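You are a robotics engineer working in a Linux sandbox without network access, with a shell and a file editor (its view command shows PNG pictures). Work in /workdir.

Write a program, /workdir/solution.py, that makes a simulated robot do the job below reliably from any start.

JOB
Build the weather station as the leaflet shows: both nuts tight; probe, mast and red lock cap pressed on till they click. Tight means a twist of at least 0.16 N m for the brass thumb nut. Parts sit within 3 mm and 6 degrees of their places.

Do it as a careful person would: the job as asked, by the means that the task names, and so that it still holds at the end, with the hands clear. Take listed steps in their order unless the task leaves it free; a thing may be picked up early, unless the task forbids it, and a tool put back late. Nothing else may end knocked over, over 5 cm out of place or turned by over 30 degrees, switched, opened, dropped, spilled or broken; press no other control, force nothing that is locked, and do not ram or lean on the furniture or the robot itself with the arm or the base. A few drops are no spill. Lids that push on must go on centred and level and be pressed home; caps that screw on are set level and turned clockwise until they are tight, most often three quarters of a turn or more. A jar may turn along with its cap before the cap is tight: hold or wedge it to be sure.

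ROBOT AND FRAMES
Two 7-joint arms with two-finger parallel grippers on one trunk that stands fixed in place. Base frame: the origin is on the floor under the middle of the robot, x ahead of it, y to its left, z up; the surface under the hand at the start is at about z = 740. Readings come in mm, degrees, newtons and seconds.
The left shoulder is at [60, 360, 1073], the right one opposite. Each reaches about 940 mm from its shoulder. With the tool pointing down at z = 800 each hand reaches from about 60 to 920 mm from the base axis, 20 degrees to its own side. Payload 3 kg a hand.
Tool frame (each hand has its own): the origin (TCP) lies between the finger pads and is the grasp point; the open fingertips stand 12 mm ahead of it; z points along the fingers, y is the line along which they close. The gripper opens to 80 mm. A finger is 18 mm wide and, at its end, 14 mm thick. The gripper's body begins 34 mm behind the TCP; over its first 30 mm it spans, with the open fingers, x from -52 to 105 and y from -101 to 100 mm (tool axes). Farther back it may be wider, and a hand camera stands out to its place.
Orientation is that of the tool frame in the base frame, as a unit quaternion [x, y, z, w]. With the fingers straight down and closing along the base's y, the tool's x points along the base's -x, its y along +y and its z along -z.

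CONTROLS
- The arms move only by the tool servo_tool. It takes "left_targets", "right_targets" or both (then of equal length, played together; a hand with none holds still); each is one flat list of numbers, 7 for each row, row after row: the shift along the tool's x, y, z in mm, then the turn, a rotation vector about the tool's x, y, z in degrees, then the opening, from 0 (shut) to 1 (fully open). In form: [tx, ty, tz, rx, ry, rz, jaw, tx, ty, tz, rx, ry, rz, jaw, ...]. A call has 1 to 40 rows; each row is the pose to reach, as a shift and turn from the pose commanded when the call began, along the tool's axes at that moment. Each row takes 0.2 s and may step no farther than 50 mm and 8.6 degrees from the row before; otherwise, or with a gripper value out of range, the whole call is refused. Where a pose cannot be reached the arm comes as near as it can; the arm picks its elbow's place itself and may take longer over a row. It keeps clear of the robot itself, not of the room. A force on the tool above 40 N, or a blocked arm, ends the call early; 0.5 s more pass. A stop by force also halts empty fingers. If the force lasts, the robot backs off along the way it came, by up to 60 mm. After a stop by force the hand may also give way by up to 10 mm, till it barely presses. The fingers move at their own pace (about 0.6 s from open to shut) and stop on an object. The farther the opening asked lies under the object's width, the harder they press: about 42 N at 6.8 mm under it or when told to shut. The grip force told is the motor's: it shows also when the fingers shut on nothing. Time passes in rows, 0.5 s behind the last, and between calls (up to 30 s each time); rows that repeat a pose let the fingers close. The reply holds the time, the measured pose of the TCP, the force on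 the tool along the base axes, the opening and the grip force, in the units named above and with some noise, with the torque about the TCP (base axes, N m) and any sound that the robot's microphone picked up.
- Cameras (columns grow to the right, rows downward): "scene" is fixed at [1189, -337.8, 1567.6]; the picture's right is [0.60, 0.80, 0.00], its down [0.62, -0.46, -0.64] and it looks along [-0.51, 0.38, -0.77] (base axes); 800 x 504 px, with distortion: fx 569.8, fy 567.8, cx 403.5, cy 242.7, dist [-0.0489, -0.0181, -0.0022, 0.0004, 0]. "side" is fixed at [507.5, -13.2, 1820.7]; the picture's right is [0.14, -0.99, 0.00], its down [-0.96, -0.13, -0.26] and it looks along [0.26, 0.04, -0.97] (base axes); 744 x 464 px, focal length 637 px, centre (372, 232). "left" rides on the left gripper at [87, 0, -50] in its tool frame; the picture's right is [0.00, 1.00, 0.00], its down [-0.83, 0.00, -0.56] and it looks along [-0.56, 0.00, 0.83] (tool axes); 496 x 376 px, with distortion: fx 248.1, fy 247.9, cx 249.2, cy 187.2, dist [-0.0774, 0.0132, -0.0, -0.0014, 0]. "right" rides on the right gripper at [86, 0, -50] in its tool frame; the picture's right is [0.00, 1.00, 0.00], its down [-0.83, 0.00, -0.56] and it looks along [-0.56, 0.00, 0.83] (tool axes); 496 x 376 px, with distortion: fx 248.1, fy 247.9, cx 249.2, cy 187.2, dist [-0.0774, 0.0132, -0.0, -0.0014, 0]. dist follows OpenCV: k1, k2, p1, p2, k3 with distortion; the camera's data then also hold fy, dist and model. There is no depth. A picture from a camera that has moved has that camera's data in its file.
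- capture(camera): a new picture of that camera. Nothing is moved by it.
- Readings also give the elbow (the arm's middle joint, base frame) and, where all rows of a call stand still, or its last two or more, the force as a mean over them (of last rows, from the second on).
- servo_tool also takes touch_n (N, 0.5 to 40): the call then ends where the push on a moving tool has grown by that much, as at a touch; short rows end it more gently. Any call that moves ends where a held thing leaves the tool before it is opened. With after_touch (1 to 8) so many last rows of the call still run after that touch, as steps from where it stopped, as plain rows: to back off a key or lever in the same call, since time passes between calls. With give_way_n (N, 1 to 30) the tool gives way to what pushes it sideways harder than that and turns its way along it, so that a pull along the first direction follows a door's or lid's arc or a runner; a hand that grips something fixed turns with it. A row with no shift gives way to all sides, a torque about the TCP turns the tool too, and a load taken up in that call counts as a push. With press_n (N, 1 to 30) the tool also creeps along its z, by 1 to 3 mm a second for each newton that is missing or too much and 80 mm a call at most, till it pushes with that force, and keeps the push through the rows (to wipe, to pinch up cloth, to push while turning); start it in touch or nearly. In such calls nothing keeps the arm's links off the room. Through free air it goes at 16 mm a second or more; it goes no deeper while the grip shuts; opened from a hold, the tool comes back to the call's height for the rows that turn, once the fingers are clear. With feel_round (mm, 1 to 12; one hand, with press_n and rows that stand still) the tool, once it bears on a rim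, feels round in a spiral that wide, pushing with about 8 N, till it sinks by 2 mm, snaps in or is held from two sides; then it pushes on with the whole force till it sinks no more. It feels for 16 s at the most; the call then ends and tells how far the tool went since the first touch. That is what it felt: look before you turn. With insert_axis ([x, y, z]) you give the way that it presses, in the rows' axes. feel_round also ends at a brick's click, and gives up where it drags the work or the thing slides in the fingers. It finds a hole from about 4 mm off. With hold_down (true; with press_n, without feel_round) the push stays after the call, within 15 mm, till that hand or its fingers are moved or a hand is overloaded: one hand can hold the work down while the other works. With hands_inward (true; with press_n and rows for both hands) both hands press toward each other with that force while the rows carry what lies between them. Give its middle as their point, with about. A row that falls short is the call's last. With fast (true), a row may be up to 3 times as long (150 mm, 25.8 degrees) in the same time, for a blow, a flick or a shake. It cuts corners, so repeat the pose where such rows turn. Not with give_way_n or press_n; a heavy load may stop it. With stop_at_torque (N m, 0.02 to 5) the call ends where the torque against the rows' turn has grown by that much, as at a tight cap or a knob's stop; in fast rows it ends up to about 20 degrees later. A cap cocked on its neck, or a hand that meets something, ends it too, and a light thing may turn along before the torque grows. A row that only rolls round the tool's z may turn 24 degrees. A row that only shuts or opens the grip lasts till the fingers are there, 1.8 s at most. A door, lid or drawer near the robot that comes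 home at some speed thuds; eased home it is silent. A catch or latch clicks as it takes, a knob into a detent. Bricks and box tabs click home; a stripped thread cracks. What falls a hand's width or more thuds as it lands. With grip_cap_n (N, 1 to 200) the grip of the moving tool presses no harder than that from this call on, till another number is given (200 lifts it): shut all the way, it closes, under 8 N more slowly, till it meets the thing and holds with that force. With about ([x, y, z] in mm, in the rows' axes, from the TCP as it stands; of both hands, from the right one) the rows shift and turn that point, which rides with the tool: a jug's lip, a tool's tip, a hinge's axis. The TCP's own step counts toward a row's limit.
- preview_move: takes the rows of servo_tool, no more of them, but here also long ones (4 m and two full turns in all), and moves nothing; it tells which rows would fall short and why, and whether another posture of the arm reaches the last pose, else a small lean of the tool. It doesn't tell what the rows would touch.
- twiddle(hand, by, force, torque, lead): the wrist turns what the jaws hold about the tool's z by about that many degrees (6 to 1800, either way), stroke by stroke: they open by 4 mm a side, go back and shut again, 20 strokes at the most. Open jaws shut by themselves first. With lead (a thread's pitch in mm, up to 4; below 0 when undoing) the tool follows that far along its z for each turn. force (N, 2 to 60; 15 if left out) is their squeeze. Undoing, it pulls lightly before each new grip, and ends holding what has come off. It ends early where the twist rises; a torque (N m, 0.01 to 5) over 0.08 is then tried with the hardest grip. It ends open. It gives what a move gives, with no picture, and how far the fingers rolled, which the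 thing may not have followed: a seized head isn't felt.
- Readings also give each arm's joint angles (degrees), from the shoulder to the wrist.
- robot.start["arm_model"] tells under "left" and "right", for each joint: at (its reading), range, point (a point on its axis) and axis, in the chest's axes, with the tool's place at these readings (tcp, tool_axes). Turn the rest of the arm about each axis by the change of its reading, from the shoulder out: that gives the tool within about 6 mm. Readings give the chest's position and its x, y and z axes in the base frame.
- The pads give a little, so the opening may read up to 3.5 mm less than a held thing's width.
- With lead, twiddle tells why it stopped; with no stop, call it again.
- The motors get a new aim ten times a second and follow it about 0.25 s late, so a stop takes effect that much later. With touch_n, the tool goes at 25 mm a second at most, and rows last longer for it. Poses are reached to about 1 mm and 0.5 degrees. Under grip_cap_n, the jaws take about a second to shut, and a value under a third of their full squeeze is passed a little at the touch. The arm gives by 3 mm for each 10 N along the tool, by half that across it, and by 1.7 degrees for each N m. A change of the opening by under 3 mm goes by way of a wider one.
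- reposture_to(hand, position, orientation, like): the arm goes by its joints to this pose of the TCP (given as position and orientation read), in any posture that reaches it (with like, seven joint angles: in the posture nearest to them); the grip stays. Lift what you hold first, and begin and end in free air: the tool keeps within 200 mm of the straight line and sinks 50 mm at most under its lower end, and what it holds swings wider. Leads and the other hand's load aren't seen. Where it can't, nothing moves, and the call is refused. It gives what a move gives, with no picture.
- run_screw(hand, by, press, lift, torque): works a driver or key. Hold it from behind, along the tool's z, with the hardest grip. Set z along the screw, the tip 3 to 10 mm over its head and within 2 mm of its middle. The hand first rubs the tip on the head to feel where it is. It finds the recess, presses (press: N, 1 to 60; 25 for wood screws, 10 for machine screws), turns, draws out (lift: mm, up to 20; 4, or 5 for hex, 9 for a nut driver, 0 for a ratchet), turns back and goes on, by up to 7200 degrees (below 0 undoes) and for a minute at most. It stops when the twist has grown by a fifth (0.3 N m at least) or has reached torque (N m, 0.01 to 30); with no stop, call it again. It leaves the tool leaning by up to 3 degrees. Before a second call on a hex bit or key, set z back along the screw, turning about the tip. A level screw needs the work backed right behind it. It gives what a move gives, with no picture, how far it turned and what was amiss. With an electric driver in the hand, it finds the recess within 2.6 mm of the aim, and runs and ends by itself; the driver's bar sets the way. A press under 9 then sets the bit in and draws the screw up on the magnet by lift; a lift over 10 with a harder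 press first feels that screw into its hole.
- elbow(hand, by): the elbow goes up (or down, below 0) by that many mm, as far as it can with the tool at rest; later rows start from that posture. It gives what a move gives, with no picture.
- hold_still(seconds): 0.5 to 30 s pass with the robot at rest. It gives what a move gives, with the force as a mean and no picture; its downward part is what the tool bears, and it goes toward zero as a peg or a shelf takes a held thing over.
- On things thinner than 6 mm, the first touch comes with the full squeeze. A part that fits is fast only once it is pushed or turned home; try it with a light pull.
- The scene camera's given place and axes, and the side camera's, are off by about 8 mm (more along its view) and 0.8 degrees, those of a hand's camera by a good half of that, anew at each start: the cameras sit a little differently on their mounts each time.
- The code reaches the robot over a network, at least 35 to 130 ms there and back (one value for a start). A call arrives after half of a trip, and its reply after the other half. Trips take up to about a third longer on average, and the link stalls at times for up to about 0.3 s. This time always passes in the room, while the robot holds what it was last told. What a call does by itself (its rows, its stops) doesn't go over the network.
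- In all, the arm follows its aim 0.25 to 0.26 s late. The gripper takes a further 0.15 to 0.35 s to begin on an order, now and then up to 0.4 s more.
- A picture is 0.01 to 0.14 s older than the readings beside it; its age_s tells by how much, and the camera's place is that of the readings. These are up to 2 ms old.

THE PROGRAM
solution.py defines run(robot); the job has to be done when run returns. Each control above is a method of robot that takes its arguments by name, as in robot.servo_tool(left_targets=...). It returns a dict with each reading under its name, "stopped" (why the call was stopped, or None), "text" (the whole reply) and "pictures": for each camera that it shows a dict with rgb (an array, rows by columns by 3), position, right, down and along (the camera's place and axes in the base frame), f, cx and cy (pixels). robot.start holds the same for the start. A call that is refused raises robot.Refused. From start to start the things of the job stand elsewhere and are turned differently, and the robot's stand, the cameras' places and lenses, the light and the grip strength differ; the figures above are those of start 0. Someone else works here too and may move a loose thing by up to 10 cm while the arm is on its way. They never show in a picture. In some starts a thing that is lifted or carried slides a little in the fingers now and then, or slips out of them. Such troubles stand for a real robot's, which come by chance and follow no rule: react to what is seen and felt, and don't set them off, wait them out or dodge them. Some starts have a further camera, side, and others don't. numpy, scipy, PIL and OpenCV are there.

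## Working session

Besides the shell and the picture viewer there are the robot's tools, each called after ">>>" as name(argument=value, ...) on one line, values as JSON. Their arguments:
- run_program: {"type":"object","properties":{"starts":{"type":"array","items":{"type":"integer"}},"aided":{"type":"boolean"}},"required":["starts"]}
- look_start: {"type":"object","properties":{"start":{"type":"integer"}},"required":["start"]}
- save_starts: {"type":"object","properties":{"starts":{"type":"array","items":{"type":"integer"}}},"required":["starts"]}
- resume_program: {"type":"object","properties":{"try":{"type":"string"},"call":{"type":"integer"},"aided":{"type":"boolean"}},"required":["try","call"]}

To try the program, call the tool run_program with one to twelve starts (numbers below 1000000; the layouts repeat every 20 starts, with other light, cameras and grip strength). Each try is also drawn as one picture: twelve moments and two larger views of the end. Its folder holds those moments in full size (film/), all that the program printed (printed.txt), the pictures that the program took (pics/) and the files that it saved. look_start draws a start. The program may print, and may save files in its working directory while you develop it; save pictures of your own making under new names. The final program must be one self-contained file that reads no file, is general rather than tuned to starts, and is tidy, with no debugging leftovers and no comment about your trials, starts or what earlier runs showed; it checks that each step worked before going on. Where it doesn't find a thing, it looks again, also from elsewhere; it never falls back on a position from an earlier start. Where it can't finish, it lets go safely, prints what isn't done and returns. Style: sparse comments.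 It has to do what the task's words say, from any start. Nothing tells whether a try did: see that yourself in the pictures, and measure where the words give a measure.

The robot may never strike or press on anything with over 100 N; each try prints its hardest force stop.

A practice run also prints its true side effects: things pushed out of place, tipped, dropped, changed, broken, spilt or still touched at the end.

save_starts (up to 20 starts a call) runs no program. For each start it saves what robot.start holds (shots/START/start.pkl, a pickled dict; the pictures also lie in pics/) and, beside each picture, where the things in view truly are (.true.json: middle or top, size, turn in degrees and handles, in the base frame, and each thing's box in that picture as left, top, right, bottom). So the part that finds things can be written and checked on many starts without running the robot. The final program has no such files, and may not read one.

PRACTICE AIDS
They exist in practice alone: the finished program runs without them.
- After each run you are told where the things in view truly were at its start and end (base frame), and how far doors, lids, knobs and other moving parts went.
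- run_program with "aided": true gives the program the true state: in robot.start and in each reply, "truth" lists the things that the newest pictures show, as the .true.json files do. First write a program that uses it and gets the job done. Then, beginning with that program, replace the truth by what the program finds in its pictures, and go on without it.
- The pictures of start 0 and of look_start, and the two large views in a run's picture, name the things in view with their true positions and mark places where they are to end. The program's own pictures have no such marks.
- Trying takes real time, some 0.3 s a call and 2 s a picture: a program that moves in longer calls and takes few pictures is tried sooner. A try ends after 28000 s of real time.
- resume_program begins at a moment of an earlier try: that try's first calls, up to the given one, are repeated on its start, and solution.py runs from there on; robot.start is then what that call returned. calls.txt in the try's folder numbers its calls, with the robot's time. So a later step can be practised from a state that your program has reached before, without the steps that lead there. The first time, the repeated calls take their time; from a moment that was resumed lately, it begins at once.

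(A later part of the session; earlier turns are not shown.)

```bash
cd /workdir; cat src/c_view.py
```

```text
# ---------------------------------------------------------------- pictures

def camera_pose(picture):
    pose = frame(picture['position'])
    axes = np.array([picture['right'], picture['down'], picture['along']]).T
    pose[:3, :3] = Rotation.from_matrix(axes).as_matrix()
    return pose


class Camera:
    """A hand camera: its given mount, and the correction found by calibration."""

    def __init__(self, mount):
        self.mount = mount
        self.grey = None
        self.correct(np.zeros(9))

    def correct(self, fix):
        self.fix = fix      # shift, turn, then cx, cy and f
        self.offset = frame(fix[:3], fix[3:6])


class View:
    def __init__(self, picture, camera, tool, opening):
        self.camera = camera
        self.tool = tool
        self.given = tool @ camera.mount
        self.fingers = [Part('finger', pose, FINGER) for pose in finger_poses(self.tool, opening)]
        self.focal = np.array([picture['f'], picture.get('fy', picture['f'])], float)
        self.centre = np.array([picture['cx'], picture['cy']]) - 0.5
        self.dist = np.array(picture.get('dist', [0] * 5), float)
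        self.rgb = cv2.GaussianBlur(np.asarray(picture['rgb'], np.float32), (0, 0), 0.7)
        self.size = np.array(self.rgb.shape[1::-1])
        if camera.grey is None:
            camera.grey = np.median(self.rgb[50:240, 60:-60].reshape(-1, 3), 0)
        soft = np.log(cv2.GaussianBlur(self.rgb, (0, 0), 0.6) + 20)
        gx, gy = (cv2.Sobel(soft, -1, dx, 1 - dx) / 8 for dx in (1, 0))
        xx, yy, xy = (gx * gx).sum(2), (gy * gy).sum(2), (gx * gy).sum(2)
        scale = cv2.dilate(xx + yy, np.ones((5, 5))) + 0.04 ** 2
        self.grain = np.dstack([xx - yy, 2 * xy]) / scale[..., None]

    @property
    def pose(self):
        return self.given @ self.camera.offset

    @property
    def eye(self):
        return self.pose[:3, 3]

    def project(self, points):
        pose, fix = self.pose, self.camera.fix
        local = (points - pose[:3, 3]) @ pose[:3, :3]
        depth = np.maximum(local[..., 2], 1)
        x, y = (local[..., 0] / depth).clip(-2, 2), (local[..., 1] / depth).clip(-2, 2)
        k1, k2, p1, p2, _ = self.dist
        r2 = np.minimum(x * x + y * y, 2.5)
        gain = 1 + k1 * r2 + k2 * r2 * r2
        flat = np.stack([x * gain + 2 * p1 * x * y + p2 * (r2 + 2 * x * x),
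                         y * gain + 2 * p2 * x * y + p1 * (r2 + 2 * y * y)], -1)
        return flat * (self.focal + fix[8]) + self.centre + fix[6:8]

    def sample(self, image, pixels):
        columns, rows = np.rint(pixels).astype(int).clip(0, self.size - 1).T
        return image[rows.T, columns.T]

    def tint(self, colour, pixels):
        logs = np.log(self.sample(self.rgb, pixels) / self.camera.grey + 0.08)
        return COLOURS[colour][0](logs[..., 0] - logs[..., 1], logs[..., 1] - logs[..., 2], logs.max(-1))

    def sees(self, points, things=()):
        """Which points lie in the picture, behind neither the hand nor the things."""
        pixels = self.project(points)
        eye = self.eye
        seen = ((pixels > 4) & (pixels < self.size - [5, 16])).all(1)
        seen &= (points - eye) @ self.pose[:3, 2] > 15
        if not seen.any():
            return seen
        blockers = self.fingers + list(things)
        sight = points[seen] - eye
        towards = np.array([thing.middle for thing in blockers]) - eye
        aside = (towards ** 2).sum(1) - ((sight @ towards.T) ** 2 / (sight ** 2).sum(1)[:, None]).max(0)
        for thing, squared in zip(blockers, aside):
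            if squared < (thing.shape.radius + 2) ** 2:
                back = inv(thing.pose)
                margin = 1.5 if thing.kind == 'finger' else -0.4
                seen[seen] = ~thing.shape.hides(moved(back, points[seen]), moved(back, eye), margin)
        return seen

    def outline(self, part, things=()):
        """The part's visible edge points, their normals in the picture and their lengths in pixels."""
        edges = part.shape.outline(moved(inv(part.pose), self.eye))
        points = moved(part.pose, edges[:, :3])
        seen = self.sees(points, [part] + [t for t in things if t is not part])
        points, edges = points[seen], edges[seen]
        run = (self.project(points + 0.1 * edges[:, 3:6] @ part.pose[:3, :3].T) - self.project(points)) * 10
        length = norm(run, axis=1) + 1e-9
        return points, run[:, ::-1] * [1, -1] / length[:, None], length * edges[:, 6]

    def edge_match(self, points, normals, weights):
        """How well edges of the picture run along the points; these may come in batches."""
        double = np.c_[normals[:, 0] ** 2 - normals[:, 1] ** 2, 2 * normals[:, 0] * normals[:, 1]]
        match = (self.sample(self.grain, self.project(points)) * double).sum(-1)
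        return match @ weights

    def blurred_without(self, things):
        """A copy for a rough search, less the edges that the known things explain."""
        known = np.zeros(self.grain.shape[:2], np.uint8)
        for thing in things:
            for pixel in np.rint(self.project(self.outline(thing, things)[0])).astype(int):
                cv2.circle(known, pixel.tolist(), 2, 1, -1)
            for solid in thing.shape.solids:
                points = moved(thing.pose, solid.cloud)
                if solid.colour and ((points - self.eye) @ self.pose[:3, 2]).min() > 15:
                    cv2.polylines(known, [cv2.convexHull(np.rint(self.project(points)).astype(np.int32))], True, 1, 5)
        twin = copy.copy(self)
        twin.grain = cv2.GaussianBlur(self.grain * (1 - 0.9 * known[..., None]), (0, 0), 1.5)
        return twin

    def find_edges(self, pixels, normals, reach):
        """The distance along each normal to the best edge within reach, and its contrast."""
        steps = np.arange(-np.ceil(reach) - 1.5, np.ceil(reach) + 1.6, 0.5)
        line = (pixels[:, None] + normals[:, None] * steps[:, None]).astype(np.float32)
        profile = cv2.remap(self.rgb, line[..., 0], line[..., 1], cv2.INTER_CUBIC,
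                            borderMode=cv2.BORDER_REPLICATE)
        slope = norm(profile[:, 2:] - profile[:, :-2], axis=2)
        left, mid, right = slope[:, :-2], slope[:, 1:-1], slope[:, 2:]
        steps = steps[2:-2]
        contrast = mid * ((mid >= left) & (mid > right)) / (profile[:, 2:-2].mean(2) + 20)
        best = np.arange(len(pixels)), np.argmax(np.sqrt(contrast) * np.exp(-0.5 * (steps / reach) ** 2), 1)
        bend = np.minimum(left[best] - 2 * mid[best] + right[best], -1e-6)
        return steps[best[1]] + (0.25 * (left[best] - right[best]) / bend).clip(-0.5, 0.5), contrast[best]


FLAT = np.eye(6)[[0, 1, 5]]     # freedoms: shifts in mm, then turns in degrees, along the base axes
SLIDE = np.eye(6)[:2]
FREE = np.eye(6)
FIX_SPREAD = np.array([6, 6, 6, 0.7, 0.7, 0.7, 1.5, 1.5, 1.0])


class Body:
    """Parts that move as one during a fit; each row of freedoms is a motion of one expected spread."""

    def __init__(self, parts, freedoms):
        self.parts = parts
        self.freedoms = np.asarray(freedoms, float).reshape(-1, 6)
        self.travel = np.zeros(len(self.freedoms))

    def step(self, amounts):
        self.travel += amounts
        motion = amounts @ self.freedoms
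        change = nudged(self.parts[0].pose, motion[:3], motion[3:]) @ inv(self.parts[0].pose)
        for part in self.parts:
            part.pose = change @ part.pose


def fit(views, bodies, things=(), reaches=(3, 2, 1.5, 1.5), camera=None, rise=0.0):
    """Moves the bodies until their outlines lie on the pictures' edges; returns the share that do.

    With a camera, its correction is fitted as well, and the bodies' common height within about rise.
    """
    ends = np.cumsum([0] + [len(body.freedoms) for body in bodies])
    share = 0.0
    for reach in reaches:
        rows, misses, weights = [], [], []
        for view, (i, body) in itertools.product(views, enumerate(bodies)):
            for part in body.parts:
                points, normals, lengths = view.outline(part, things)
                if len(points) < 4:
                    continue
                pixels = view.project(points)
                miss, contrast = view.find_edges(pixels, normals, reach)
                pull = np.stack([((view.project(points + 0.05 * axis) - pixels) * normals).sum(1) * 20
                                 for axis in np.eye(3)], 1)
                swing = np.radians(np.cross(points - body.parts[0].position, pull))
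                row = np.zeros((len(points), ends[-1] + (10 if camera else 0)))
                row[:, ends[i]:ends[i + 1]] = np.c_[pull, swing] @ body.freedoms.T
                if camera:
                    axes = view.pose[:3, :3]
                    zoom = ((pixels - view.centre) / view.focal * normals).sum(1)
                    row[:, -10:-1] = FIX_SPREAD * np.c_[
                        -pull @ axes, -np.radians(np.cross(points - view.eye, pull)) @ axes, normals, zoom]
                    row[:, -1] = pull[:, 2] * rise
                rows.append(row)
                misses.append(np.where(contrast > 0.04, miss, 99))
                weights.append(np.c_[lengths, np.minimum(lengths, 3) * np.minimum(contrast / 0.2, 1)])
        if not rows:
            return 0.0
        rows, misses, (lengths, weights) = np.vstack(rows), np.concatenate(misses), np.vstack(weights).T
        prior = np.concatenate([body.travel for body in bodies]
                               + ([camera.fix / FIX_SPREAD, [0]] if camera else []))
        step = np.zeros(len(prior))
        for _ in range(6):
            trust = weights / (1 + ((misses - rows @ step) / (0.2 + reach / 4)) ** 2) ** 2
            step = np.linalg.solve(rows.T @ (rows * trust[:, None]) + np.eye(len(step)),
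                                   rows.T @ (trust * misses) - prior)
        for i, body in enumerate(bodies):
            body.step(step[ends[i]:ends[i + 1]])
        if camera:
            camera.correct(camera.fix + step[-10:-1] * FIX_SPREAD)
            for part in (part for body in bodies for part in body.parts):
                part.pose = nudged(part.pose, step[-1] * rise * UP)
        share = lengths @ (np.abs(misses - rows @ step) < 1.0) / lengths.sum()
    return share


def hunt(views, parts, shifts, things=(), yaws=(0,), pivot=None):
    """Shifts the parts, and turns them about the pivot's z, to where their outlines match best; returns the match."""
    pivot = at(*parts[0].position) if pivot is None else pivot
    start = [part.pose for part in parts]
    best, best_change = -1.0, np.eye(4)
    for yaw in yaws:
        change = pivot @ at(yaw=yaw) @ inv(pivot)
        for part, pose in zip(parts, start):
            part.pose = change @ pose
        match, length = np.zeros(len(shifts)), 0.0
        for view in views:
            points, normals, lengths = map(np.concatenate, zip(*[view.outline(p, [*parts, *things]) for p in parts]))
            if lengths.sum() > 25:
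                some = slice(None, None, 1 + len(points) // 120)
                weights = lengths[some] * lengths.sum() / lengths[some].sum()
                match += view.edge_match(points[some] + shifts[:, None], normals[some], weights)
                length += lengths.sum()
        if length and match.max() / length > best:
            best, best_change = match.max() / length, frame(shifts[match.argmax()]) @ change
    for part, pose in zip(parts, start):
        part.pose = best_change @ pose
    return best


def calibrate(camera, views, parts, rise):
    """Corrects the camera's mount from views of the same parts; returns the change in their height."""
    sightings = []
    for view, (i, part) in itertools.product(views, enumerate(parts)):
        trial = Part(part.kind, part.pose)
        if view.sees(part.middle[None])[0] and hunt([view], [trial], lattice(20)) > 0.35:
            sightings.append((view, i, part.middle, view.project(trial.middle)))
    if len(sightings) < 8:
        raise Trouble('too few parts in view to calibrate the camera')

    def misses(x):
        camera.correct(np.r_[x[:3], np.zeros(6)])
        shifts = np.c_[x[4:].reshape(-1, 2), np.full(len(parts), x[3] * rise / 8)]
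        return np.concatenate([view.project(middle + shifts[i]) - pixel for view, i, middle, pixel in sightings]
                              + [x / 8])

    height = parts[0].position[2]
    x = least_squares(misses, np.zeros(4 + 2 * len(parts)), loss='soft_l1').x
    x = least_squares(misses, x, loss='cauchy').x
    camera.correct(np.r_[x[:3], np.zeros(6)])
    for part, shift in zip(parts, x[4:].reshape(-1, 2)):
        part.pose = nudged(part.pose, (*shift, x[3] * rise / 8))
    share = fit(views, [Body([part], FLAT * 5) for part in parts], parts, (4, 3, 2, 1.5, 1.5), camera, rise)
    if share < 0.5:
        raise Trouble('the camera could not be calibrated')
    return parts[0].position[2] - height


def likeness(views, parts, things=()):
    """How well the pictures show the parts where they are posed, 0 to 1; None if they are out of sight."""
    matched = length = 0.0
    tints = {}
    for view, part in itertools.product(views, parts):
        points, normals, lengths = view.outline(part, [*parts, *things])
        matched += view.edge_match(points, normals, lengths) if len(points) else 0
        length += lengths.sum()
        for solid in (solid for solid in part.shape.solids if solid.colour and len(parts) < 3):
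            some = slice(None, None, 1 + len(solid.skin) // 120)
            points = moved(part.pose, solid.skin[some])
            sight = view.eye - points
            points = points[(solid.normals[some] @ part.pose[:3, :3].T * sight).sum(1) > 0.5 * norm(sight, axis=1)]
            points = points[view.sees(points, [*parts, *things])]
            tints.setdefault(solid.colour, []).extend(view.tint(solid.colour, view.project(points)))
    if length < 40:
        return None
    if any(len(values) > 4 and np.percentile(values, 60) < COLOURS[colour][1] for colour, values in tints.items()):
        return 0.0
    return matched / length


def spots(view, part, middle, reach, things, count):
    """Poses about middle, turned and slid from the part's, where its colour stands out in its shape."""
    colour = part.shape.solids[0].colour
    centre = moved(part.pose, part.shape.middles[0])
    pieces = [moved(part.pose, s.cloud) - centre for s in part.shape.solids if s.colour == colour]
    whole = np.vstack(pieces)
    pitch = np.clip(part.shape.radius / 14, 2, 4)
    half = int(norm(whole[:, :2], axis=1).max() / pitch) + 5
    aim = (view.eye + 180 * view.pose[:3, 2])[:2]
    low, high = np.maximum(np.subtract(middle, reach), aim - 190), np.minimum(np.add(middle, reach), aim + 190)
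    if (low >= high).any():
        return []
    xs, ys = (np.arange(a - half * pitch, b + half * pitch, pitch) for a, b in zip(low, high))
    grid = box(xs, ys, (centre[2],))
    seen = view.sees(grid + (grid - view.eye) / 2, things).reshape(len(xs), -1).astype(np.float32)
    tint = view.tint(colour, view.project(grid)).reshape(seen.shape).astype(np.float32) * seen
    if tilt_of(part.pose) % 175 > 5:
        yaws = np.arange(0, 360, 10)
    else:
        yaws = np.arange(0, 1 if part.kind == 'hub' else PERIOD.get(part.kind, 1), 10)
    scores = []
    for yaw in yaws:
        inside = np.zeros((2 * half + 1,) * 2, np.float32)
        for piece in pieces:
            corners = np.rint(moved(at(yaw=yaw), piece)[:, 1::-1] / pitch).astype(np.int32) + half
            cv2.fillConvexPoly(inside, cv2.convexHull(corners), 1)
        means = []
        for mask in (inside, cv2.dilate(inside, np.ones((7, 7))) - inside):
            total, cover = (cv2.filter2D(image, -1, mask / mask.sum(), borderType=cv2.BORDER_CONSTANT)
                            for image in (tint, seen))
            means.append(np.where(cover > 0.3, total / (np.abs(cover) + 1e-6), np.nan))
        scores.append(np.nan_to_num(means[0] - means[1]))
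    score, turn = np.max(scores, 0), np.argmax(scores, 0)
    score[:half] = score[-half:] = score[:, :half] = score[:, -half:] = 0
    poses = []
    while len(poses) < count and score.max() > 0.1:
        i, j = np.unravel_index(score.argmax(), score.shape)
        poses.append(at(xs[i], ys[j], 0, yaws[turn[i, j]]) @ at(*-centre[:2]) @ part.pose)
        score[np.hypot(xs[:, None] - xs[i], ys - ys[j]) < max(16, 0.8 * np.ptp(whole, axis=0)[:2].min())] = 0
    return poses


def overlaps(part, things):
    core = moved(part.pose, np.vstack([part.shape.middles[:1], part.shape.cloud[::4]]))
    return any(thing.shape.gap(moved(inv(thing.pose), core)) < -2.5 for thing in things)


def find(views, kind, rest, middle, reach, things, count=1):
    """Candidates (likeness, part) for count parts of that kind lying as rest does, best first."""
    in_holder = kind in HOLDERS and kind != 'bearing' and tilt_of(rest) < 5
    found = []
    for view in views:
        sure = [part for score, part in found if score > 0.35]
        if len(sure) >= count:
            break
        for pose in spots(view, Part(kind, rest), middle, reach, [*things, *sure], count - len(sure) + 2):
            parts = [Part(kind, pose)]
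            parts += [holder_of(parts[0])] if in_holder else []
            if kind == 'hub':
                hunt([view], parts, lattice(6), things, range(0, 120, 5))
            elif kind in PERIOD or tilt_of(rest) > 5:
                hunt([view], parts, lattice(9, 1.5), things, range(-9, 10, 3))
            else:
                hunt([view], parts, lattice(20 if in_holder else 3 if kind == 'bearing' else 8), things)
            if (likeness([view], parts, things) or 0) > 0.15:
                fit(views, [Body(parts, FLAT * 4)], things, (3, 1.5))
                score = likeness(views, parts, things) or 0.0
                rivals = [item for item in found if overlaps(parts[0], [item[1]])]
                if score > max([0.15] + [item[0] for item in rivals]) and not overlaps(parts[0], things):
                    found = [item for item in found if item not in rivals] + [(score, parts[0])]
    return sorted(found, key=lambda item: -item[0])


def resting_poses(kind):
    """The ways in which a part lies on a level surface at height 0."""
    x, y, z = np.eye(3)
    downs = {'plate': (-z, z), 'roof': (-z, z), 'cup': (-y, y), 'hub': (-z,), 'probe': (x,), 'mast': (x, -z),
             'cap': (-z, x, z), 'nut': (-z, x, unit(x - z))}.get(kind, (-z, x))
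    cloud = SHAPES[kind].cloud
    faces = ConvexHull(cloud).equations
    poses = []
    for down in downs:
        if kind in PERIOD:
            down = max(faces[faces[:, :3] @ down > 0.92], key=lambda face: face[:3] @ cloud.mean(0) + face[3])[:3]
        axis = np.cross(down, -UP) + 1e-6 * x
        pose = frame(turn=unit(axis) * np.degrees(np.arccos(np.clip(-down[2], -1, 1))))
        poses.append(nudged(pose, -moved(pose, cloud)[:, 2].min() * UP))
    return poses


def turned(part, turn):
    """The part's pose after a turn about its middle, along its own axes."""
    return part.pose @ frame(part.shape.middle, turn) @ frame(-part.shape.middle)


def tumble(views, part, board, things):
    """Tips and shifts the part, in ever smaller steps, for as long as its outline matches better."""
    def settle(trial, span, pitch):
        rise = -clearance(board, trial)
        heights = np.arange(max(rise - 1, -2 * span), max(rise, 0) + 2 * span, pitch)
        return hunt(views, [trial], lattice(span, pitch, heights), things)

    best = settle(part, 12, 2.4)
    axes = np.eye(3)[:3 if part.kind in PERIOD else 2]
    for angle in np.array([1, 1, 0.5, 0.5, 0.25]) * min(28, 900 / part.shape.radius):
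        for axis in axes:
            for trial in [Part(part.kind, turned(part, axis * angle * way)) for way in (1, -1)]:
                score = settle(trial, 4, 2)
                if score > best:
                    best, part.pose = score, trial.pose


def tidy_pose(part):
    """Of the poses that a symmetric part cannot be told apart in, the one that is easiest to plan with."""
    pose = part.pose
    if part.kind in REVERSIBLE and pose[2, 2] < 0:
        pose = pose @ frame((0, 0, REVERSIBLE[part.kind]), (180, 0, 0))
    if part.kind not in PERIOD:
        pose = pose @ at(yaw=np.degrees(np.arctan2(pose[2, 1], pose[2, 0])))
    return pose


def oddities(views, board, middle, reach, things, count):
    """Points about middle where the views show edges that nothing known explains."""
    steps = np.arange(-reach, reach, 4)
    grid = box(middle[0] + steps, middle[1] + steps, (0,))
    grid[:, 2] = ground(board, grid) + 7
    total = cover = 0
    for view in views:
        seen = (view.sees(grid, things) & on_table(board, grid)).reshape(len(steps), -1).astype(np.float32)
        edges = norm(view.sample(view.grain, view.project(grid)), axis=1).reshape(seen.shape)
        total = total + cv2.GaussianBlur(edges * seen, (0, 0), 2)
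        cover = cover + cv2.GaussianBlur(seen, (0, 0), 2)
    score, points = (total / (cover + 0.6)).ravel(), []
    while len(points) < count and score.max() > 0.03:
        points.append(grid[score.argmax()])
        score[norm(grid - points[-1], axis=1) < 28] = 0
    return points


def lies_freely(part, board, things):
    """Whether the part rests on something without sinking into anything."""
    cloud = part.cloud()
    propped = any(thing.shape.gap(moved(inv(thing.pose), cloud)) < 3 for thing in things)
    return (-3 < clearance(board, part) < (200 if propped else 3) and not overlaps(part, things)
            and on_table(board, cloud.mean(0)))


def rough_poses(views, rough, kind, middle, reach, board, things):
    """Yields resting poses of the kind, fitted loosely to whatever stands out about middle."""
    shape, rests = SHAPES[kind], resting_poses(kind)
    lying = Part(kind, nudged(rests[0], board[2, 3] * UP))
    points = [moved(pose, shape.middles[0]) for view in views for pose in spots(view, lying, middle, reach, things, 3)]
    points += oddities(rough, board, middle, reach, things, 5) if shape.radius < 50 else []
    for (i, point), rest in itertools.product(enumerate(points), rests):
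        if on_table(board, point) and all(norm((point - other)[:2]) > 9 for other in points[:i]):
            plane = at(*point[:2], ground(board, point))
            for quarter in range(0, PERIOD.get(kind, 1) if abs(rest[2, 2]) > 0.99 else 360, 90):
                part = Part(kind, plane @ at(*-moved(rest, shape.middles[0])[:2]) @ rest)
                yaws = range(quarter, quarter + 90, 15 if shape.radius < 50 else 9)
                hunt(rough, [part], lattice(12, 3, (0, 7, 14)), things, yaws, plane)
                yield part.pose


def find_fallen(views, kind, middle, reach, board, things, guesses=(), shelves=()):
    """The (likeness, part) that best shows a part of that kind lying in any way about middle.

    Shelves are points on other things that it may have landed on.
    """
    rough = [view.blurred_without([*things, Part('board', board, BOARD_RIM)]) for view in views]
    poses = [*guesses, *rough_poses(views, rough, kind, middle, reach, board, things)]
    for shelf in shelves:
        poses += rough_poses([], rough, kind, shelf[:2], 64, at_height(board, shelf[2]), things)
    starts = [Part(kind, pose) for pose in poses]
    scores = [hunt(rough, [part], lattice(3, 1.5, (0, 3, 6)), things, (-5, 0, 5),
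                   at(*moved(part.pose, part.shape.middles[0]))) for part in starts]
    say('    starts', len(starts), [(round(float(scores[i]), 2), starts[i].middle.round().tolist()) for i in np.argsort(scores)[::-1][:5]])  # DEV
    tried, found = [], [(0.0, None)]
    for start in (starts[i] for i in np.argsort(scores)[::-1]):
        if len(tried) < 8 and all(apart(start.pose, pose) > 25 for pose in tried) and likeness(views, [start], things):
            tried.append(start.pose)
            for flip in (0, 180) if kind in LOUVRES else (0,):
                part = Part(kind, turned(start, (flip, 0, 0)))
                tumble(rough, part, board, things)
                start.pose = part.pose = tidy_pose(part)
                fit(views, [Body([part], FREE * [3, 3, 3, 6, 6, 6])], things)
                part.pose = tidy_pose(part)
                if lies_freely(part, board, things):
                    found.append((likeness(views, [part], things) or 0.0, part))
                say('    try', round(likeness(views, [part], things) or 0, 2), part.middle.round(), round(tilt_of(part.pose)), round(clearance(board, part), 1), found[-1][1] is part)  # DEV
    return max(found, key=lambda item: item[0])


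def find_threaded(views, kind, seats, entry, things):
    """The (likeness, part) that best shows a part of that kind on one of the seats, or caught on the way down."""
    trials = [Part(kind, nudged(seat, height * UP)) for seat in seats for height in np.arange(0, entry + 3, 3)]
    part = max(trials, key=lambda trial: hunt(views, [trial], lattice(1), things))
    fit(views, [Body([part], FREE * [1, 1, 2, 4, 4, 2])], things)
    return likeness(views, [part], things) or 0.0, part
```

```bash
cd /workdir; cat src/d_arm.py
```

```text
# ---------------------------------------------------------------- the arms

FLANGE, WRIST_OFFSET = 207.0, 88.0
OPEN_WIDE, OPEN_SLIGHTLY = 16, 7        # beyond the width of a part


class Arm:
    def __init__(self, robot, side):
        self.robot = robot
        self.side = side
        self.sign = 1 if side == 'left' else -1
        self.shoulder = np.array([60.0, 360.0 * self.sign, 1073.0])
        self.clicked = False
        self.rest = tool_pose((480, 340 * self.sign, 1020))
        self.load = None        # the part in the fingers
        self.hold = None        # its pose in the tool frame
        self.width = None       # the opening when it was gripped
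        self.read(robot.start)
        self.aim = self.pose
        self.jaw = min(self.opening, 80.0)
        self.camera = Camera(inv(self.pose) @ camera_pose(robot.start['pictures'][side]))

    def read(self, reply):
        self.pose = frame(reply[self.side + '_position'])
        self.pose[:3, :3] = Rotation.from_quat(reply[self.side + '_orientation']).as_matrix()
        self.force = np.array(reply[self.side + '_ft_force'])
        self.moment = np.array(reply[self.side + '_moment'])
        self.opening = reply[self.side + '_opening']
        self.elbow = np.array(reply[self.side + '_elbow'])
        self.stopped = reply['stopped'] or ''
        heard = ' '.join(line for line in reply['text'].splitlines() if line.startswith('heard'))
        self.clicked |= 'snap' in heard or 'click' in heard
        self.reply = reply  # DEV
        if self.load:
            self.load.pose = self.pose @ self.hold

    def call(self, tool, **arguments):
        try:
            self.read(getattr(self.robot, tool)(**arguments))
        except self.robot.Refused as refusal:
            raise Trouble(f'a move of the {self.side} hand was refused: {refusal}') from None

    def check_load(self):
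        if self.load and self.opening < self.width - max(3, self.width / 8):
            kind, self.load = self.load.kind, None
            raise Trouble(f'the {kind} slipped out of the fingers')

    def outward(self, tool):
        """The way from the wrist's centre to the fingers' axis."""
        return unit(across(tool[:3, 3] - self.shoulder, tool[:3, 2]))

    def wrist(self, tool):
        return tool[:3, 3] - FLANGE * tool[:3, 2] - WRIST_OFFSET * self.outward(tool)

    def stretch(self, tool):
        return norm(self.wrist(tool) - self.shoulder)

    def twist(self, tool):
        """The clockwise roll of the wrist from the middle of its range."""
        x, y = self.outward(tool) @ tool[:3, :2]
        return wrap(np.degrees(np.arctan2(y, -x)) - 45 * self.sign)

    def reaches(self, tool):
        bend = unit(self.wrist(tool) - self.shoulder) @ tool[:3, 2]
        return 300 < self.stretch(tool) < 718 and abs(self.twist(tool)) < 148 and bend < 0.93

    def line(self, start, goal, step=40.0):
        """Poses from start to goal that roll the wrist the way round that its range allows."""
        axis = np.cross(start[:3, 2], goal[:3, 2])
        swing = unit(axis) * np.degrees(np.arctan2(norm(axis), start[:3, 2] @ goal[:3, 2]))
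        roll = self.twist(goal) - self.twist(start)
        roll += wrap(yaw_of(inv(nudged(start, turn=swing)) @ goal) - roll)
        shift = goal[:3, 3] - start[:3, 3]
        count = int(max(norm(shift) / step, np.hypot(roll, norm(swing)) / 7.5)) + 1
        return [nudged(start, shift * s, swing * s) @ at(yaw=roll * s) for s in np.arange(1, count + 1) / count]

    def follow(self, poses, jaw=None, **options):
        """Plays the poses as rows; False if the call was stopped on the way."""
        self.jaw = self.jaw if jaw is None else jaw
        while poses:
            rows = []
            for pose in poses[:40]:
                relative = inv(self.aim) @ pose
                if norm(turn_of(relative)) > 130:
                    break
                rows.append([*relative[:3, 3], *turn_of(relative), self.jaw / 80])
            played, poses = [self.aim] + poses[:len(rows)], poses[len(rows):]
            self.call('servo_tool', **{self.side + '_targets': np.ravel(rows).tolist()}, **options)
            log(self, 'servo', played[-1], len(rows), options)  # DEV
            self.aim = played[-1]
            if "on the row's line" in self.stopped:
                fine = [a @ frame(step[:3, 3] * s, turn_of(step) * s) for a, b in zip(played, played[1:])
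                        for step in [inv(a) @ b] for s in np.linspace(0, 1, int(3 * apart(a, b)) + 2)]
                self.aim = min(fine, key=lambda pose: apart(pose, self.pose))
            elif self.stopped or 'press_n' in options or apart(self.aim, self.pose) > 15:
                self.aim = self.pose
            self.check_load()
            if self.stopped:
                return False
        return True

    def resync(self):
        """Calls that yield to forces move the commanded pose; in free air it lies close to the measured one."""
        error = inv(self.pose) @ self.aim
        self.aim = self.pose @ frame(limited(error[:3, 3], 1.2), limited(turn_of(error), 0.6))

    def move(self, goal, jaw=None, step=40.0, pause=0, **options):
        return self.follow(self.line(self.aim, goal, step) + [goal] * pause, jaw, **options)

    def shift(self, offset, **options):
        return self.move(nudged(self.aim, offset), **options)

    def approach(self, goal, **options):
        """Moves to a goal nearby, allowing for the error that the servo shows here."""
        self.resync()
        return self.move(nudged(goal, 0.6 * (self.aim - self.pose)[:3, 3]), pause=1, **options)

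    def trim(self, goal, within, axes=(1, 1, 1)):
        for _ in range(3):
            miss = (goal[:3, 3] - self.pose[:3, 3]) * axes
            if norm(miss) < within:
                break
            self.shift(miss * 0.8, pause=1)

    def settle(self, goal):
        self.approach(goal, step=15)
        self.trim(goal, 0.6, (1, 1, 0))

    def grip(self, jaw):
        self.follow([self.aim] * 3, jaw)

    def let_go(self):
        self.load = None
        self.grip(min(self.opening + OPEN_SLIGHTLY + 1, 80))

    def resting(self):
        return apart(self.aim, self.rest) < 20

    def press(self, force, rows=5, **options):
        down = (self.aim[:3, :3].T @ -UP).tolist()
        self.follow([self.aim] * rows, press_n=force, insert_axis=down, **options)

    def roll(self, angle, step=24.0, **options):
        """Turns clockwise about the fingers' axis."""
        count = int(abs(angle) / (step - 0.1)) + 1
        return self.follow([self.aim @ at(yaw=angle * (i + 1) / count) for i in range(count)], **options)

    def tuck_elbow(self):
        """Raises an elbow that has swung outwards, where it would sweep the wall as the arm folds."""
        line = unit(self.wrist(self.pose) - self.shoulder)
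        swing = unit(across(self.elbow - self.shoulder, line)) @ unit(np.cross(UP, line))
        if swing * self.sign > 0.25:
            self.call('elbow', hand=self.side, by=150)
            log(self, 'elbow', self.aim, 0, {'elbow': round(swing, 2)})  # DEV

    def look(self):
        for _ in range(3):
            reply = self.robot.capture(camera=self.side)
            picture = reply['pictures'][self.side]
            view = View(picture, self.camera, self.pose, self.opening)
            keep(self, view, apart(view.given, camera_pose(picture)), reply)  # DEV
            if apart(view.given, camera_pose(picture)) < 2.5:
                break
            self.call('hold_still', seconds=0.5)
        return view
```

```bash
cd /workdir; cat src/e_plan.py
```

```text
# ---------------------------------------------------------------- room to move

SIDE = 545.0    # the hands stay within this of the robot's middle, clear of the walls
PAD = 7.0       # the point of the pads that grips lies this far ahead of the TCP
Grip = collections.namedtuple('Grip', 'pose width')
Grasp = collections.namedtuple('Grasp', 'arm pose width')       # the pose of the tool in the part's frame

# The part is taken, passed on at the meeting pose if there is one, and let go this high over its place.
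Plan = collections.namedtuple('Plan', 'take meeting put place release')

# A part is fitted by its first grip; the others serve to pass it from hand to hand.
LOUVRE_GRIPS = [Grip(at(x, 0, 6 if x else 8), 58) for x in (0, -27, 27)]
GRIPS = {
    'plate': LOUVRE_GRIPS,
    'roof': LOUVRE_GRIPS,
    'nut': [Grip(at(z=8), 22.5)],
    'probe': [Grip(at(z=33.5), 15), Grip(at(z=6), 15)],
    'mast': [Grip(at(z=33), 17.6), Grip(at(z=6), 17.6)],
    'bearing': [Grip(at(z=4.5), 22)],
    'hub': [Grip(at(z=8), 51.5)],
    'cup': [Grip(at(z=8), 12), Grip(frame((46.5, -1.5, 7), (90, 0, 0)), 35.3)],
    'cap': [Grip(at(z=19), 15), Grip(at(z=3), 15)],
}
LEANS = range(-174, 181, 6)
STAND_OFF = 70.0


def way_out(tool):
    """Upwards, as far as the fingers on both sides allow."""
    return unit(across(UP, tool[:3, 1]))


class Room:
    """What the hands must keep clear of: the things, the ground, and the leaflet sloping up behind the kit."""

    def __init__(self, things, board=at(z=-1000), back=np.inf):
        self.cloud = np.vstack([np.zeros((0, 3))] + [thing.cloud() for thing in things])
        self.board = board
        self.back = back

    def near(self, pose, radius):
        return moved(inv(pose), self.cloud[((self.cloud - pose[:3, 3]) ** 2).sum(1) < radius ** 2])

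    def over_ground(self, points):
        return points[:, 2] - ground(self.board, points)

    def for_fingers(self, tool, jaw):
        local = self.near(tool, 95)
        local[:, 1] = np.abs(local[:, 1]) - jaw / 2
        lowest = min(self.over_ground(moved(pose, FINGER.cloud)).min() for pose in finger_poses(tool, jaw))
        return min(FINGER.gap(local), lowest)

    def for_palm(self, arm, tool):
        palm = moved(tool, PALM.cloud[::3])
        height = palm[:, 2] - self.board[2, 3]
        wrist = arm.wrist(tool)
        behind = min(norm(self.cloud - wrist, axis=1).min(initial=200), wrist[2] - self.board[2, 3]) - 70
        return min(PALM.gap(self.near(tool, 260)), height.min(), behind, SIDE - np.abs(palm[:, 1]).max(),
                   (self.back + 0.62 * height - palm[:, 0]).min() + 6)

    def for_part(self, part, pose):
        return min(part.shape.gap(self.near(pose, part.shape.radius * 2 + 30)),
                   self.over_ground(moved(pose, part.shape.cloud)).min())

    def allows(self, arm, tool, jaw, margin, finger_margin=1.5):
        return self.for_fingers(tool, jaw) >= finger_margin and self.for_palm(arm, tool) >= margin

    def allows_lifting(self, arm, tool, jaw, margin, finger_margin=1.5, out=UP):
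        return all(self.allows(arm, nudged(tool, out * min(up, 45) + UP * max(up - 45, 0)), jaw, margin, finger_margin)
                   for up in (0, 12, 28, 50, 80, 115, 150))

    def allows_passing(self, arm, tool, jaw):
        if arm.load and self.for_part(arm.load, tool @ arm.hold) < 12:
            return False
        return self.allows(arm, tool, jaw, 14, 12)


def effort(arm, tool):
    aside = tool[:3, 2] @ unit(np.cross(UP, tool[:3, 3] - arm.shoulder))
    return ((max(arm.stretch(tool) - 690, 0) / 5) ** 2 + abs(arm.twist(tool) + 30 * arm.sign) / 15
            + (180 - tilt_of(tool)) / 4 + 10 * abs(aside))


def can_work(arm, tool, steepness):
    """Whether the arm can come down on the pose, its fingers sloping down that much and closing about level."""
    return (-tool[2, 2] > steepness and abs(tool[2, 1]) < 0.45
            and arm.reaches(tool) and arm.reaches(nudged(tool, 50 * UP)))


def lifts(tool):
    """Shifts of the tool, upwards but along its own axes, after which the pads still hold what they would have."""
    x, _, z = way_out(tool) @ tool[:3, :3]
    return [(lift, (round(x * lift, 1), 0, round(z * lift, 1))) for lift in (0, 1.5, 3, 4.5, 6) if z * lift > -4.7]


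def free_spots(part, grasp, room, yaws=(0,)):
    """Yields poses, the roomiest first, to put the held part down in, lying as it does now."""
    points = moved(room.board, box(range(-400, 401, 25), range(-110, 111, 22), (0,)))
    tall = room.cloud[room.cloud[:, 2] > room.board[2, 3] + 40]
    space, headroom = (cKDTree(cloud[:, :2]).query(points[:, :2])[0] for cloud in (room.cloud, tall))
    space -= part.shape.radius
    worth = np.minimum(space, 40) + np.minimum(headroom, 150) / 2 - norm(points - part.position, axis=1) / 15
    worth -= np.maximum(norm((points - grasp.arm.shoulder)[:, :2], axis=1) - 720, 0) / 3
    worth[space < 5] = -np.inf
    lying = nudged(part.pose, -np.r_[part.middle[:2], part.cloud()[:, 2].min()])
    while worth.max() > -np.inf:
        point = points[worth.argmax()]
        worth[norm(points - point, axis=1) < 40] = -np.inf
        for yaw in yaws:
            tool = at(*point, yaw) @ lying @ grasp.pose
            if (grasp.arm.reaches(tool) and grasp.arm.stretch(tool) < 700
                    and room.allows_lifting(grasp.arm, nudged(tool, 3 * UP), grasp.width + OPEN_WIDE, 3)):
                yield at(*point, yaw) @ lying


class Planner:
    """Finds the easiest way to take a part to one of the places.

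    Before and after are the rooms with and without the part; whim varies the choice after a failure.
    """

    def __init__(self, arms, part, places, before, after, whim=0):
        self.arms, self.part, self.places, self.before, self.after = arms, part, places, before, after
        self.grips = GRIPS[part.kind]
        self.yaws = (0, 180) if part.kind in (*LOUVRES, 'cup') else range(-180, 180, 15)
        chance = np.random.default_rng(whim)
        self.luck = functools.cache(lambda *key: chance.uniform(0, 3 * whim))
        self.grasp = functools.cache(self.grasp)
        self.can_take = functools.cache(self.can_take)
        self.release_height = functools.cache(self.release_height)

    def plan(self):
        margins = (4,) if self.part.kind == 'plate' else (8, 3)
        for method, margin in itertools.product((self.direct, self.handover), margins):
            plan = method(margin)
            if plan:
                return plan
        return None

    def grasp(self, grip, yaw, lean, shift=(0, 0, 0)):
        return self.grips[grip].pose @ tool_pose((0, 0, 0), yaw, lean) @ at(z=-PAD) @ frame(shift)

    def headings(self, arm, pose, grip, lean, steepness):
        """The (cost, yaw) with which the arm gets at the part at that pose."""
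        tools = ((yaw, pose @ self.grasp(grip, yaw, lean)) for yaw in self.yaws)
        return [(effort(arm, tool) + 40 * abs(tool[2, 1]) + self.luck(arm, grip, yaw, lean), yaw)
                for yaw, tool in tools if can_work(arm, tool, steepness)]

    def picks(self, arm, grip, lean):
        return [(cost + 2 * lift, yaw, shift) for cost, yaw in self.headings(arm, self.part.pose, grip, lean, 0.62)
                for lift, shift in lifts(self.part.pose @ self.grasp(grip, yaw, lean))]

    def can_take(self, arm, grip, yaw, lean, shift, margin):
        tool = self.part.pose @ self.grasp(grip, yaw, lean, shift)
        width = self.grips[grip].width
        return (self.after.for_fingers(tool, width) >= 1.5 and self.before.for_fingers(tool, width + 3) >= 0
                and self.before.allows_lifting(arm, tool, width + OPEN_WIDE, margin, out=way_out(tool)))

    def release_height(self, arm, place, yaw, lean, shift, margin):
        """How far over its place the part has to be let go; only plates may slide down the rest of the way."""
        tool = self.places[place] @ self.grasp(0, yaw, lean, shift)
        for height in range(0, 70, 3) if self.part.kind == 'plate' else (0,):
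            if self.after.allows_lifting(arm, nudged(tool, height * UP), self.grips[0].width + OPEN_SLIGHTLY, margin):
                return height
        return None

    def direct(self, margin):
        options = []
        for arm, lean in itertools.product(self.arms, LEANS):
            picks = self.picks(arm, 0, lean)
            for place, pose in enumerate(self.places if picks else ()):
                options += [(a + b + 8 * (lean < 0), arm.side, arm, lean, shift, yaw, place, put_yaw)
                            for b, put_yaw in self.headings(arm, pose, 0, lean, -0.15) for a, yaw, shift in picks
                            if (yaw - put_yaw) % PERIOD.get(self.part.kind, 15) == 0]
        for cost, _, arm, lean, shift, yaw, place, put_yaw in sorted(options):
            if self.can_take(arm, 0, yaw, lean, shift, margin):
                release = self.release_height(arm, place, put_yaw, lean, shift, margin)
                if release is not None:
                    grasp = Grasp(arm, self.grasp(0, yaw, lean, shift), self.grips[0].width)
                    say('direct', arm.side, 'lean', lean, 'lift', norm(shift), 'yaw', yaw, put_yaw, 'release', release, 'cost', cost)  # DEV
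                    return Plan(grasp, None, grasp, self.places[place] @ at(yaw=put_yaw - yaw), release)
        return None

    def takes(self, arm, margin):
        """The easiest (cost, grasp) for picking the part up by one of its other grips."""
        options = sorted((cost, grip, yaw, lean, shift) for grip in range(1, len(self.grips)) for lean in LEANS[1::2]
                         for cost, yaw, shift in self.picks(arm, grip, lean))
        chosen = {}
        for cost, grip, yaw, lean, shift in options:
            if len(chosen) < 16 and (grip, yaw // 60, lean) not in chosen and self.can_take(arm, grip, yaw, lean, shift, margin):
                chosen[grip, yaw // 60, lean] = cost, Grasp(arm, self.grasp(grip, yaw, lean, shift), self.grips[grip].width)
        return chosen.values()

    def puts(self, arm, margin):
        """The (cost, grasp, place, release) for fitting the part, the best for each grasp."""
        period = PERIOD.get(self.part.kind, 15)
        for lean, yaw in itertools.product(LEANS, (yaw for yaw in self.yaws if yaw % 90 == 0)):
            options = sorted((cost + 2 * lift, place, put_yaw, shift) for place, pose in enumerate(self.places)
                             for cost, put_yaw in self.headings(arm, pose, 0, lean, 0.5) if (yaw - put_yaw) % period == 0
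                             for lift, shift in lifts(self.grasp(0, yaw, lean)))
            for cost, place, put_yaw, shift in options:
                release = self.release_height(arm, place, put_yaw, lean, shift, margin)
                if release is not None:
                    grasp = Grasp(arm, self.grasp(0, yaw, lean, shift), self.grips[0].width)
                    yield cost + release / 4, grasp, self.places[place] @ at(yaw=put_yaw - yaw), release
                    break

    def hands_gap(self, take, put):
        if Room([Part(self.part.kind, at())]).for_fingers(put.pose, put.width + 3) < 0:
            return 0.0
        giver = Room(hand_parts(take.pose, take.width + OPEN_WIDE))
        return min(3 * giver.for_fingers(put.pose, put.width + OPEN_WIDE), PALM.gap(giver.near(put.pose, 260)))

    def handover(self, margin):
        turns = [frame(turn=turn) for turn in Rotation.random(900, random_state=0).as_rotvec(degrees=True)]

        @functools.cache
        def efforts(arm, pose):
            tools = [nudged(turn, (660, 0, 900)) @ np.reshape(pose, (4, 4)) for turn in turns]
            return np.array([effort(arm, tool) if tool[2, 2] < 0.1 and tool[1, 2] * arm.sign < 0.1
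                             and arm.reaches(tool) and abs(arm.twist(tool)) < 125 else np.inf for tool in tools])

        options = []
        for giver, taker in (self.arms, self.arms[::-1]):
            takes = self.takes(giver, margin)
            for (b, put, place, release), (a, take) in itertools.product(self.puts(taker, margin) if takes else (), takes):
                gap = self.hands_gap(take, put)
                if gap > 10:
                    costs = efforts(giver, tuple(take.pose.flat)) + efforts(taker, tuple(put.pose.flat))
                    options += [(a + b + costs[i] - gap, Plan(take, turns[i], put, place, release))
                                for i in np.argsort(costs)[:4] if np.isfinite(costs[i])]
        for cost, plan in sorted(options, key=lambda item: item[0])[:40]:
            meeting = self.meeting(plan)
            if meeting is not None:
                say('handover', plan.take.arm.side, 'cost', cost, 'gap', self.hands_gap(plan.take, plan.put), 'at', meeting[:3, 3], (meeting @ plan.take.pose)[:3, 2], (meeting @ plan.put.pose)[:3, 2])  # DEV
                return plan._replace(meeting=meeting)
        return None

    def meeting(self, plan):
        """The lowest place over the mat where both hands have room for the part, turned as planned."""
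        for take, put in ((plan.take, plan.put), (plan.put, plan.take)):
            other = Room(hand_parts(plan.meeting @ take.pose, take.width + OPEN_WIDE))
            for up in range(0, 200, 25):
                tool = nudged(plan.meeting @ put.pose @ at(z=-STAND_OFF), up * UP)
                if min(other.for_fingers(tool, put.width + OPEN_WIDE), PALM.gap(other.near(tool, 260))) < 15:
                    return None
        for height, ahead, aside in itertools.product(range(60, 300, 30), (-60, -95), (-170, 170, -240, 240, -90, 90, 0)):
            pose = nudged(plan.meeting, moved(self.after.board, np.array([aside, ahead, height])))
            tools = [(grasp.arm, pose @ grasp.pose @ at(z=-back))
                     for grasp in (plan.take, plan.put) for back in (0, STAND_OFF)]
            if (all(arm.reaches(tool) and arm.stretch(tool) < 690 for arm, tool in tools)
                    and self.after.for_part(self.part, pose) > 20
                    and all(self.after.allows_lifting(arm, tool, 80, 20, 20) for arm, tool in tools)):
                return pose
        return None

    def any_grasps(self):
        """Yields grasps across whatever of the part the fingers can get round, the best first."""
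        centre, cloud = moved(self.part.pose, self.part.shape.middles[0]), self.part.cloud()
        options = []
        for yaw, lean, offset in itertools.product(range(0, 360, 10), range(-48, 49, 12), (0, -8, 8, -25, 25)):
            tool = tool_pose(centre, yaw, lean) @ at(offset, 0, -PAD)
            x, y, z = moved(inv(tool), cloud).T
            held = (np.abs(x) < 9) & (z > -6) & (z < 12)
            if held.sum() < 20 or not 6 < np.ptp(y[held]) < 62:
                continue
            low, high = y[held].min(), y[held].max()
            skew = max(x[held & near].min() - x[held & far].max()
                       for near, far in itertools.permutations((y < low + 1, y > high - 1)))
            if skew < 0.25 * (high - low):
                tool = tool @ at(0, (low + high) / 2)
                options += [(effort(arm, tool) + (high - low + abs(offset)) / 2 + 3 * max(skew, 0) + 2 * lift
                             + self.luck(arm, yaw), arm, tool @ frame(shift), high - low)
                            for arm in self.arms if can_work(arm, tool, 0.62) for lift, shift in lifts(tool)]
        for _, arm, tool, width in sorted(options, key=lambda item: item[0]):
            if (self.after.for_fingers(tool, width) >= 0.5
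                    and self.after.allows_lifting(arm, tool, width + OPEN_WIDE, 3, 0.5)):
                yield Grasp(arm, inv(self.part.pose) @ tool, width)

    def aside(self):
        """A plan that only takes the part to a free spot, and turns it so that it can be fitted from there."""
        for grasp in itertools.islice(self.any_grasps(), 2):
            spots = list(itertools.islice(free_spots(self.part, grasp, self.after, (0, 60, -60, 120, -120, 180)), 10))
            for spot in spots:
                if Planner(self.arms, Part(self.part.kind, tidy_pose(Part(self.part.kind, spot))), self.places,
                           self.after, self.after).plan():
                    say('aside', grasp.arm.side, grasp.width, spot[:3, 3])  # DEV
                    return Plan(grasp, None, None, spot, 0)
            if spots:
                say('aside', 'blind', grasp.arm.side, grasp.width, spots[0][:3, 3])  # DEV
                return Plan(grasp, None, None, spots[0], 0)
        return None
```

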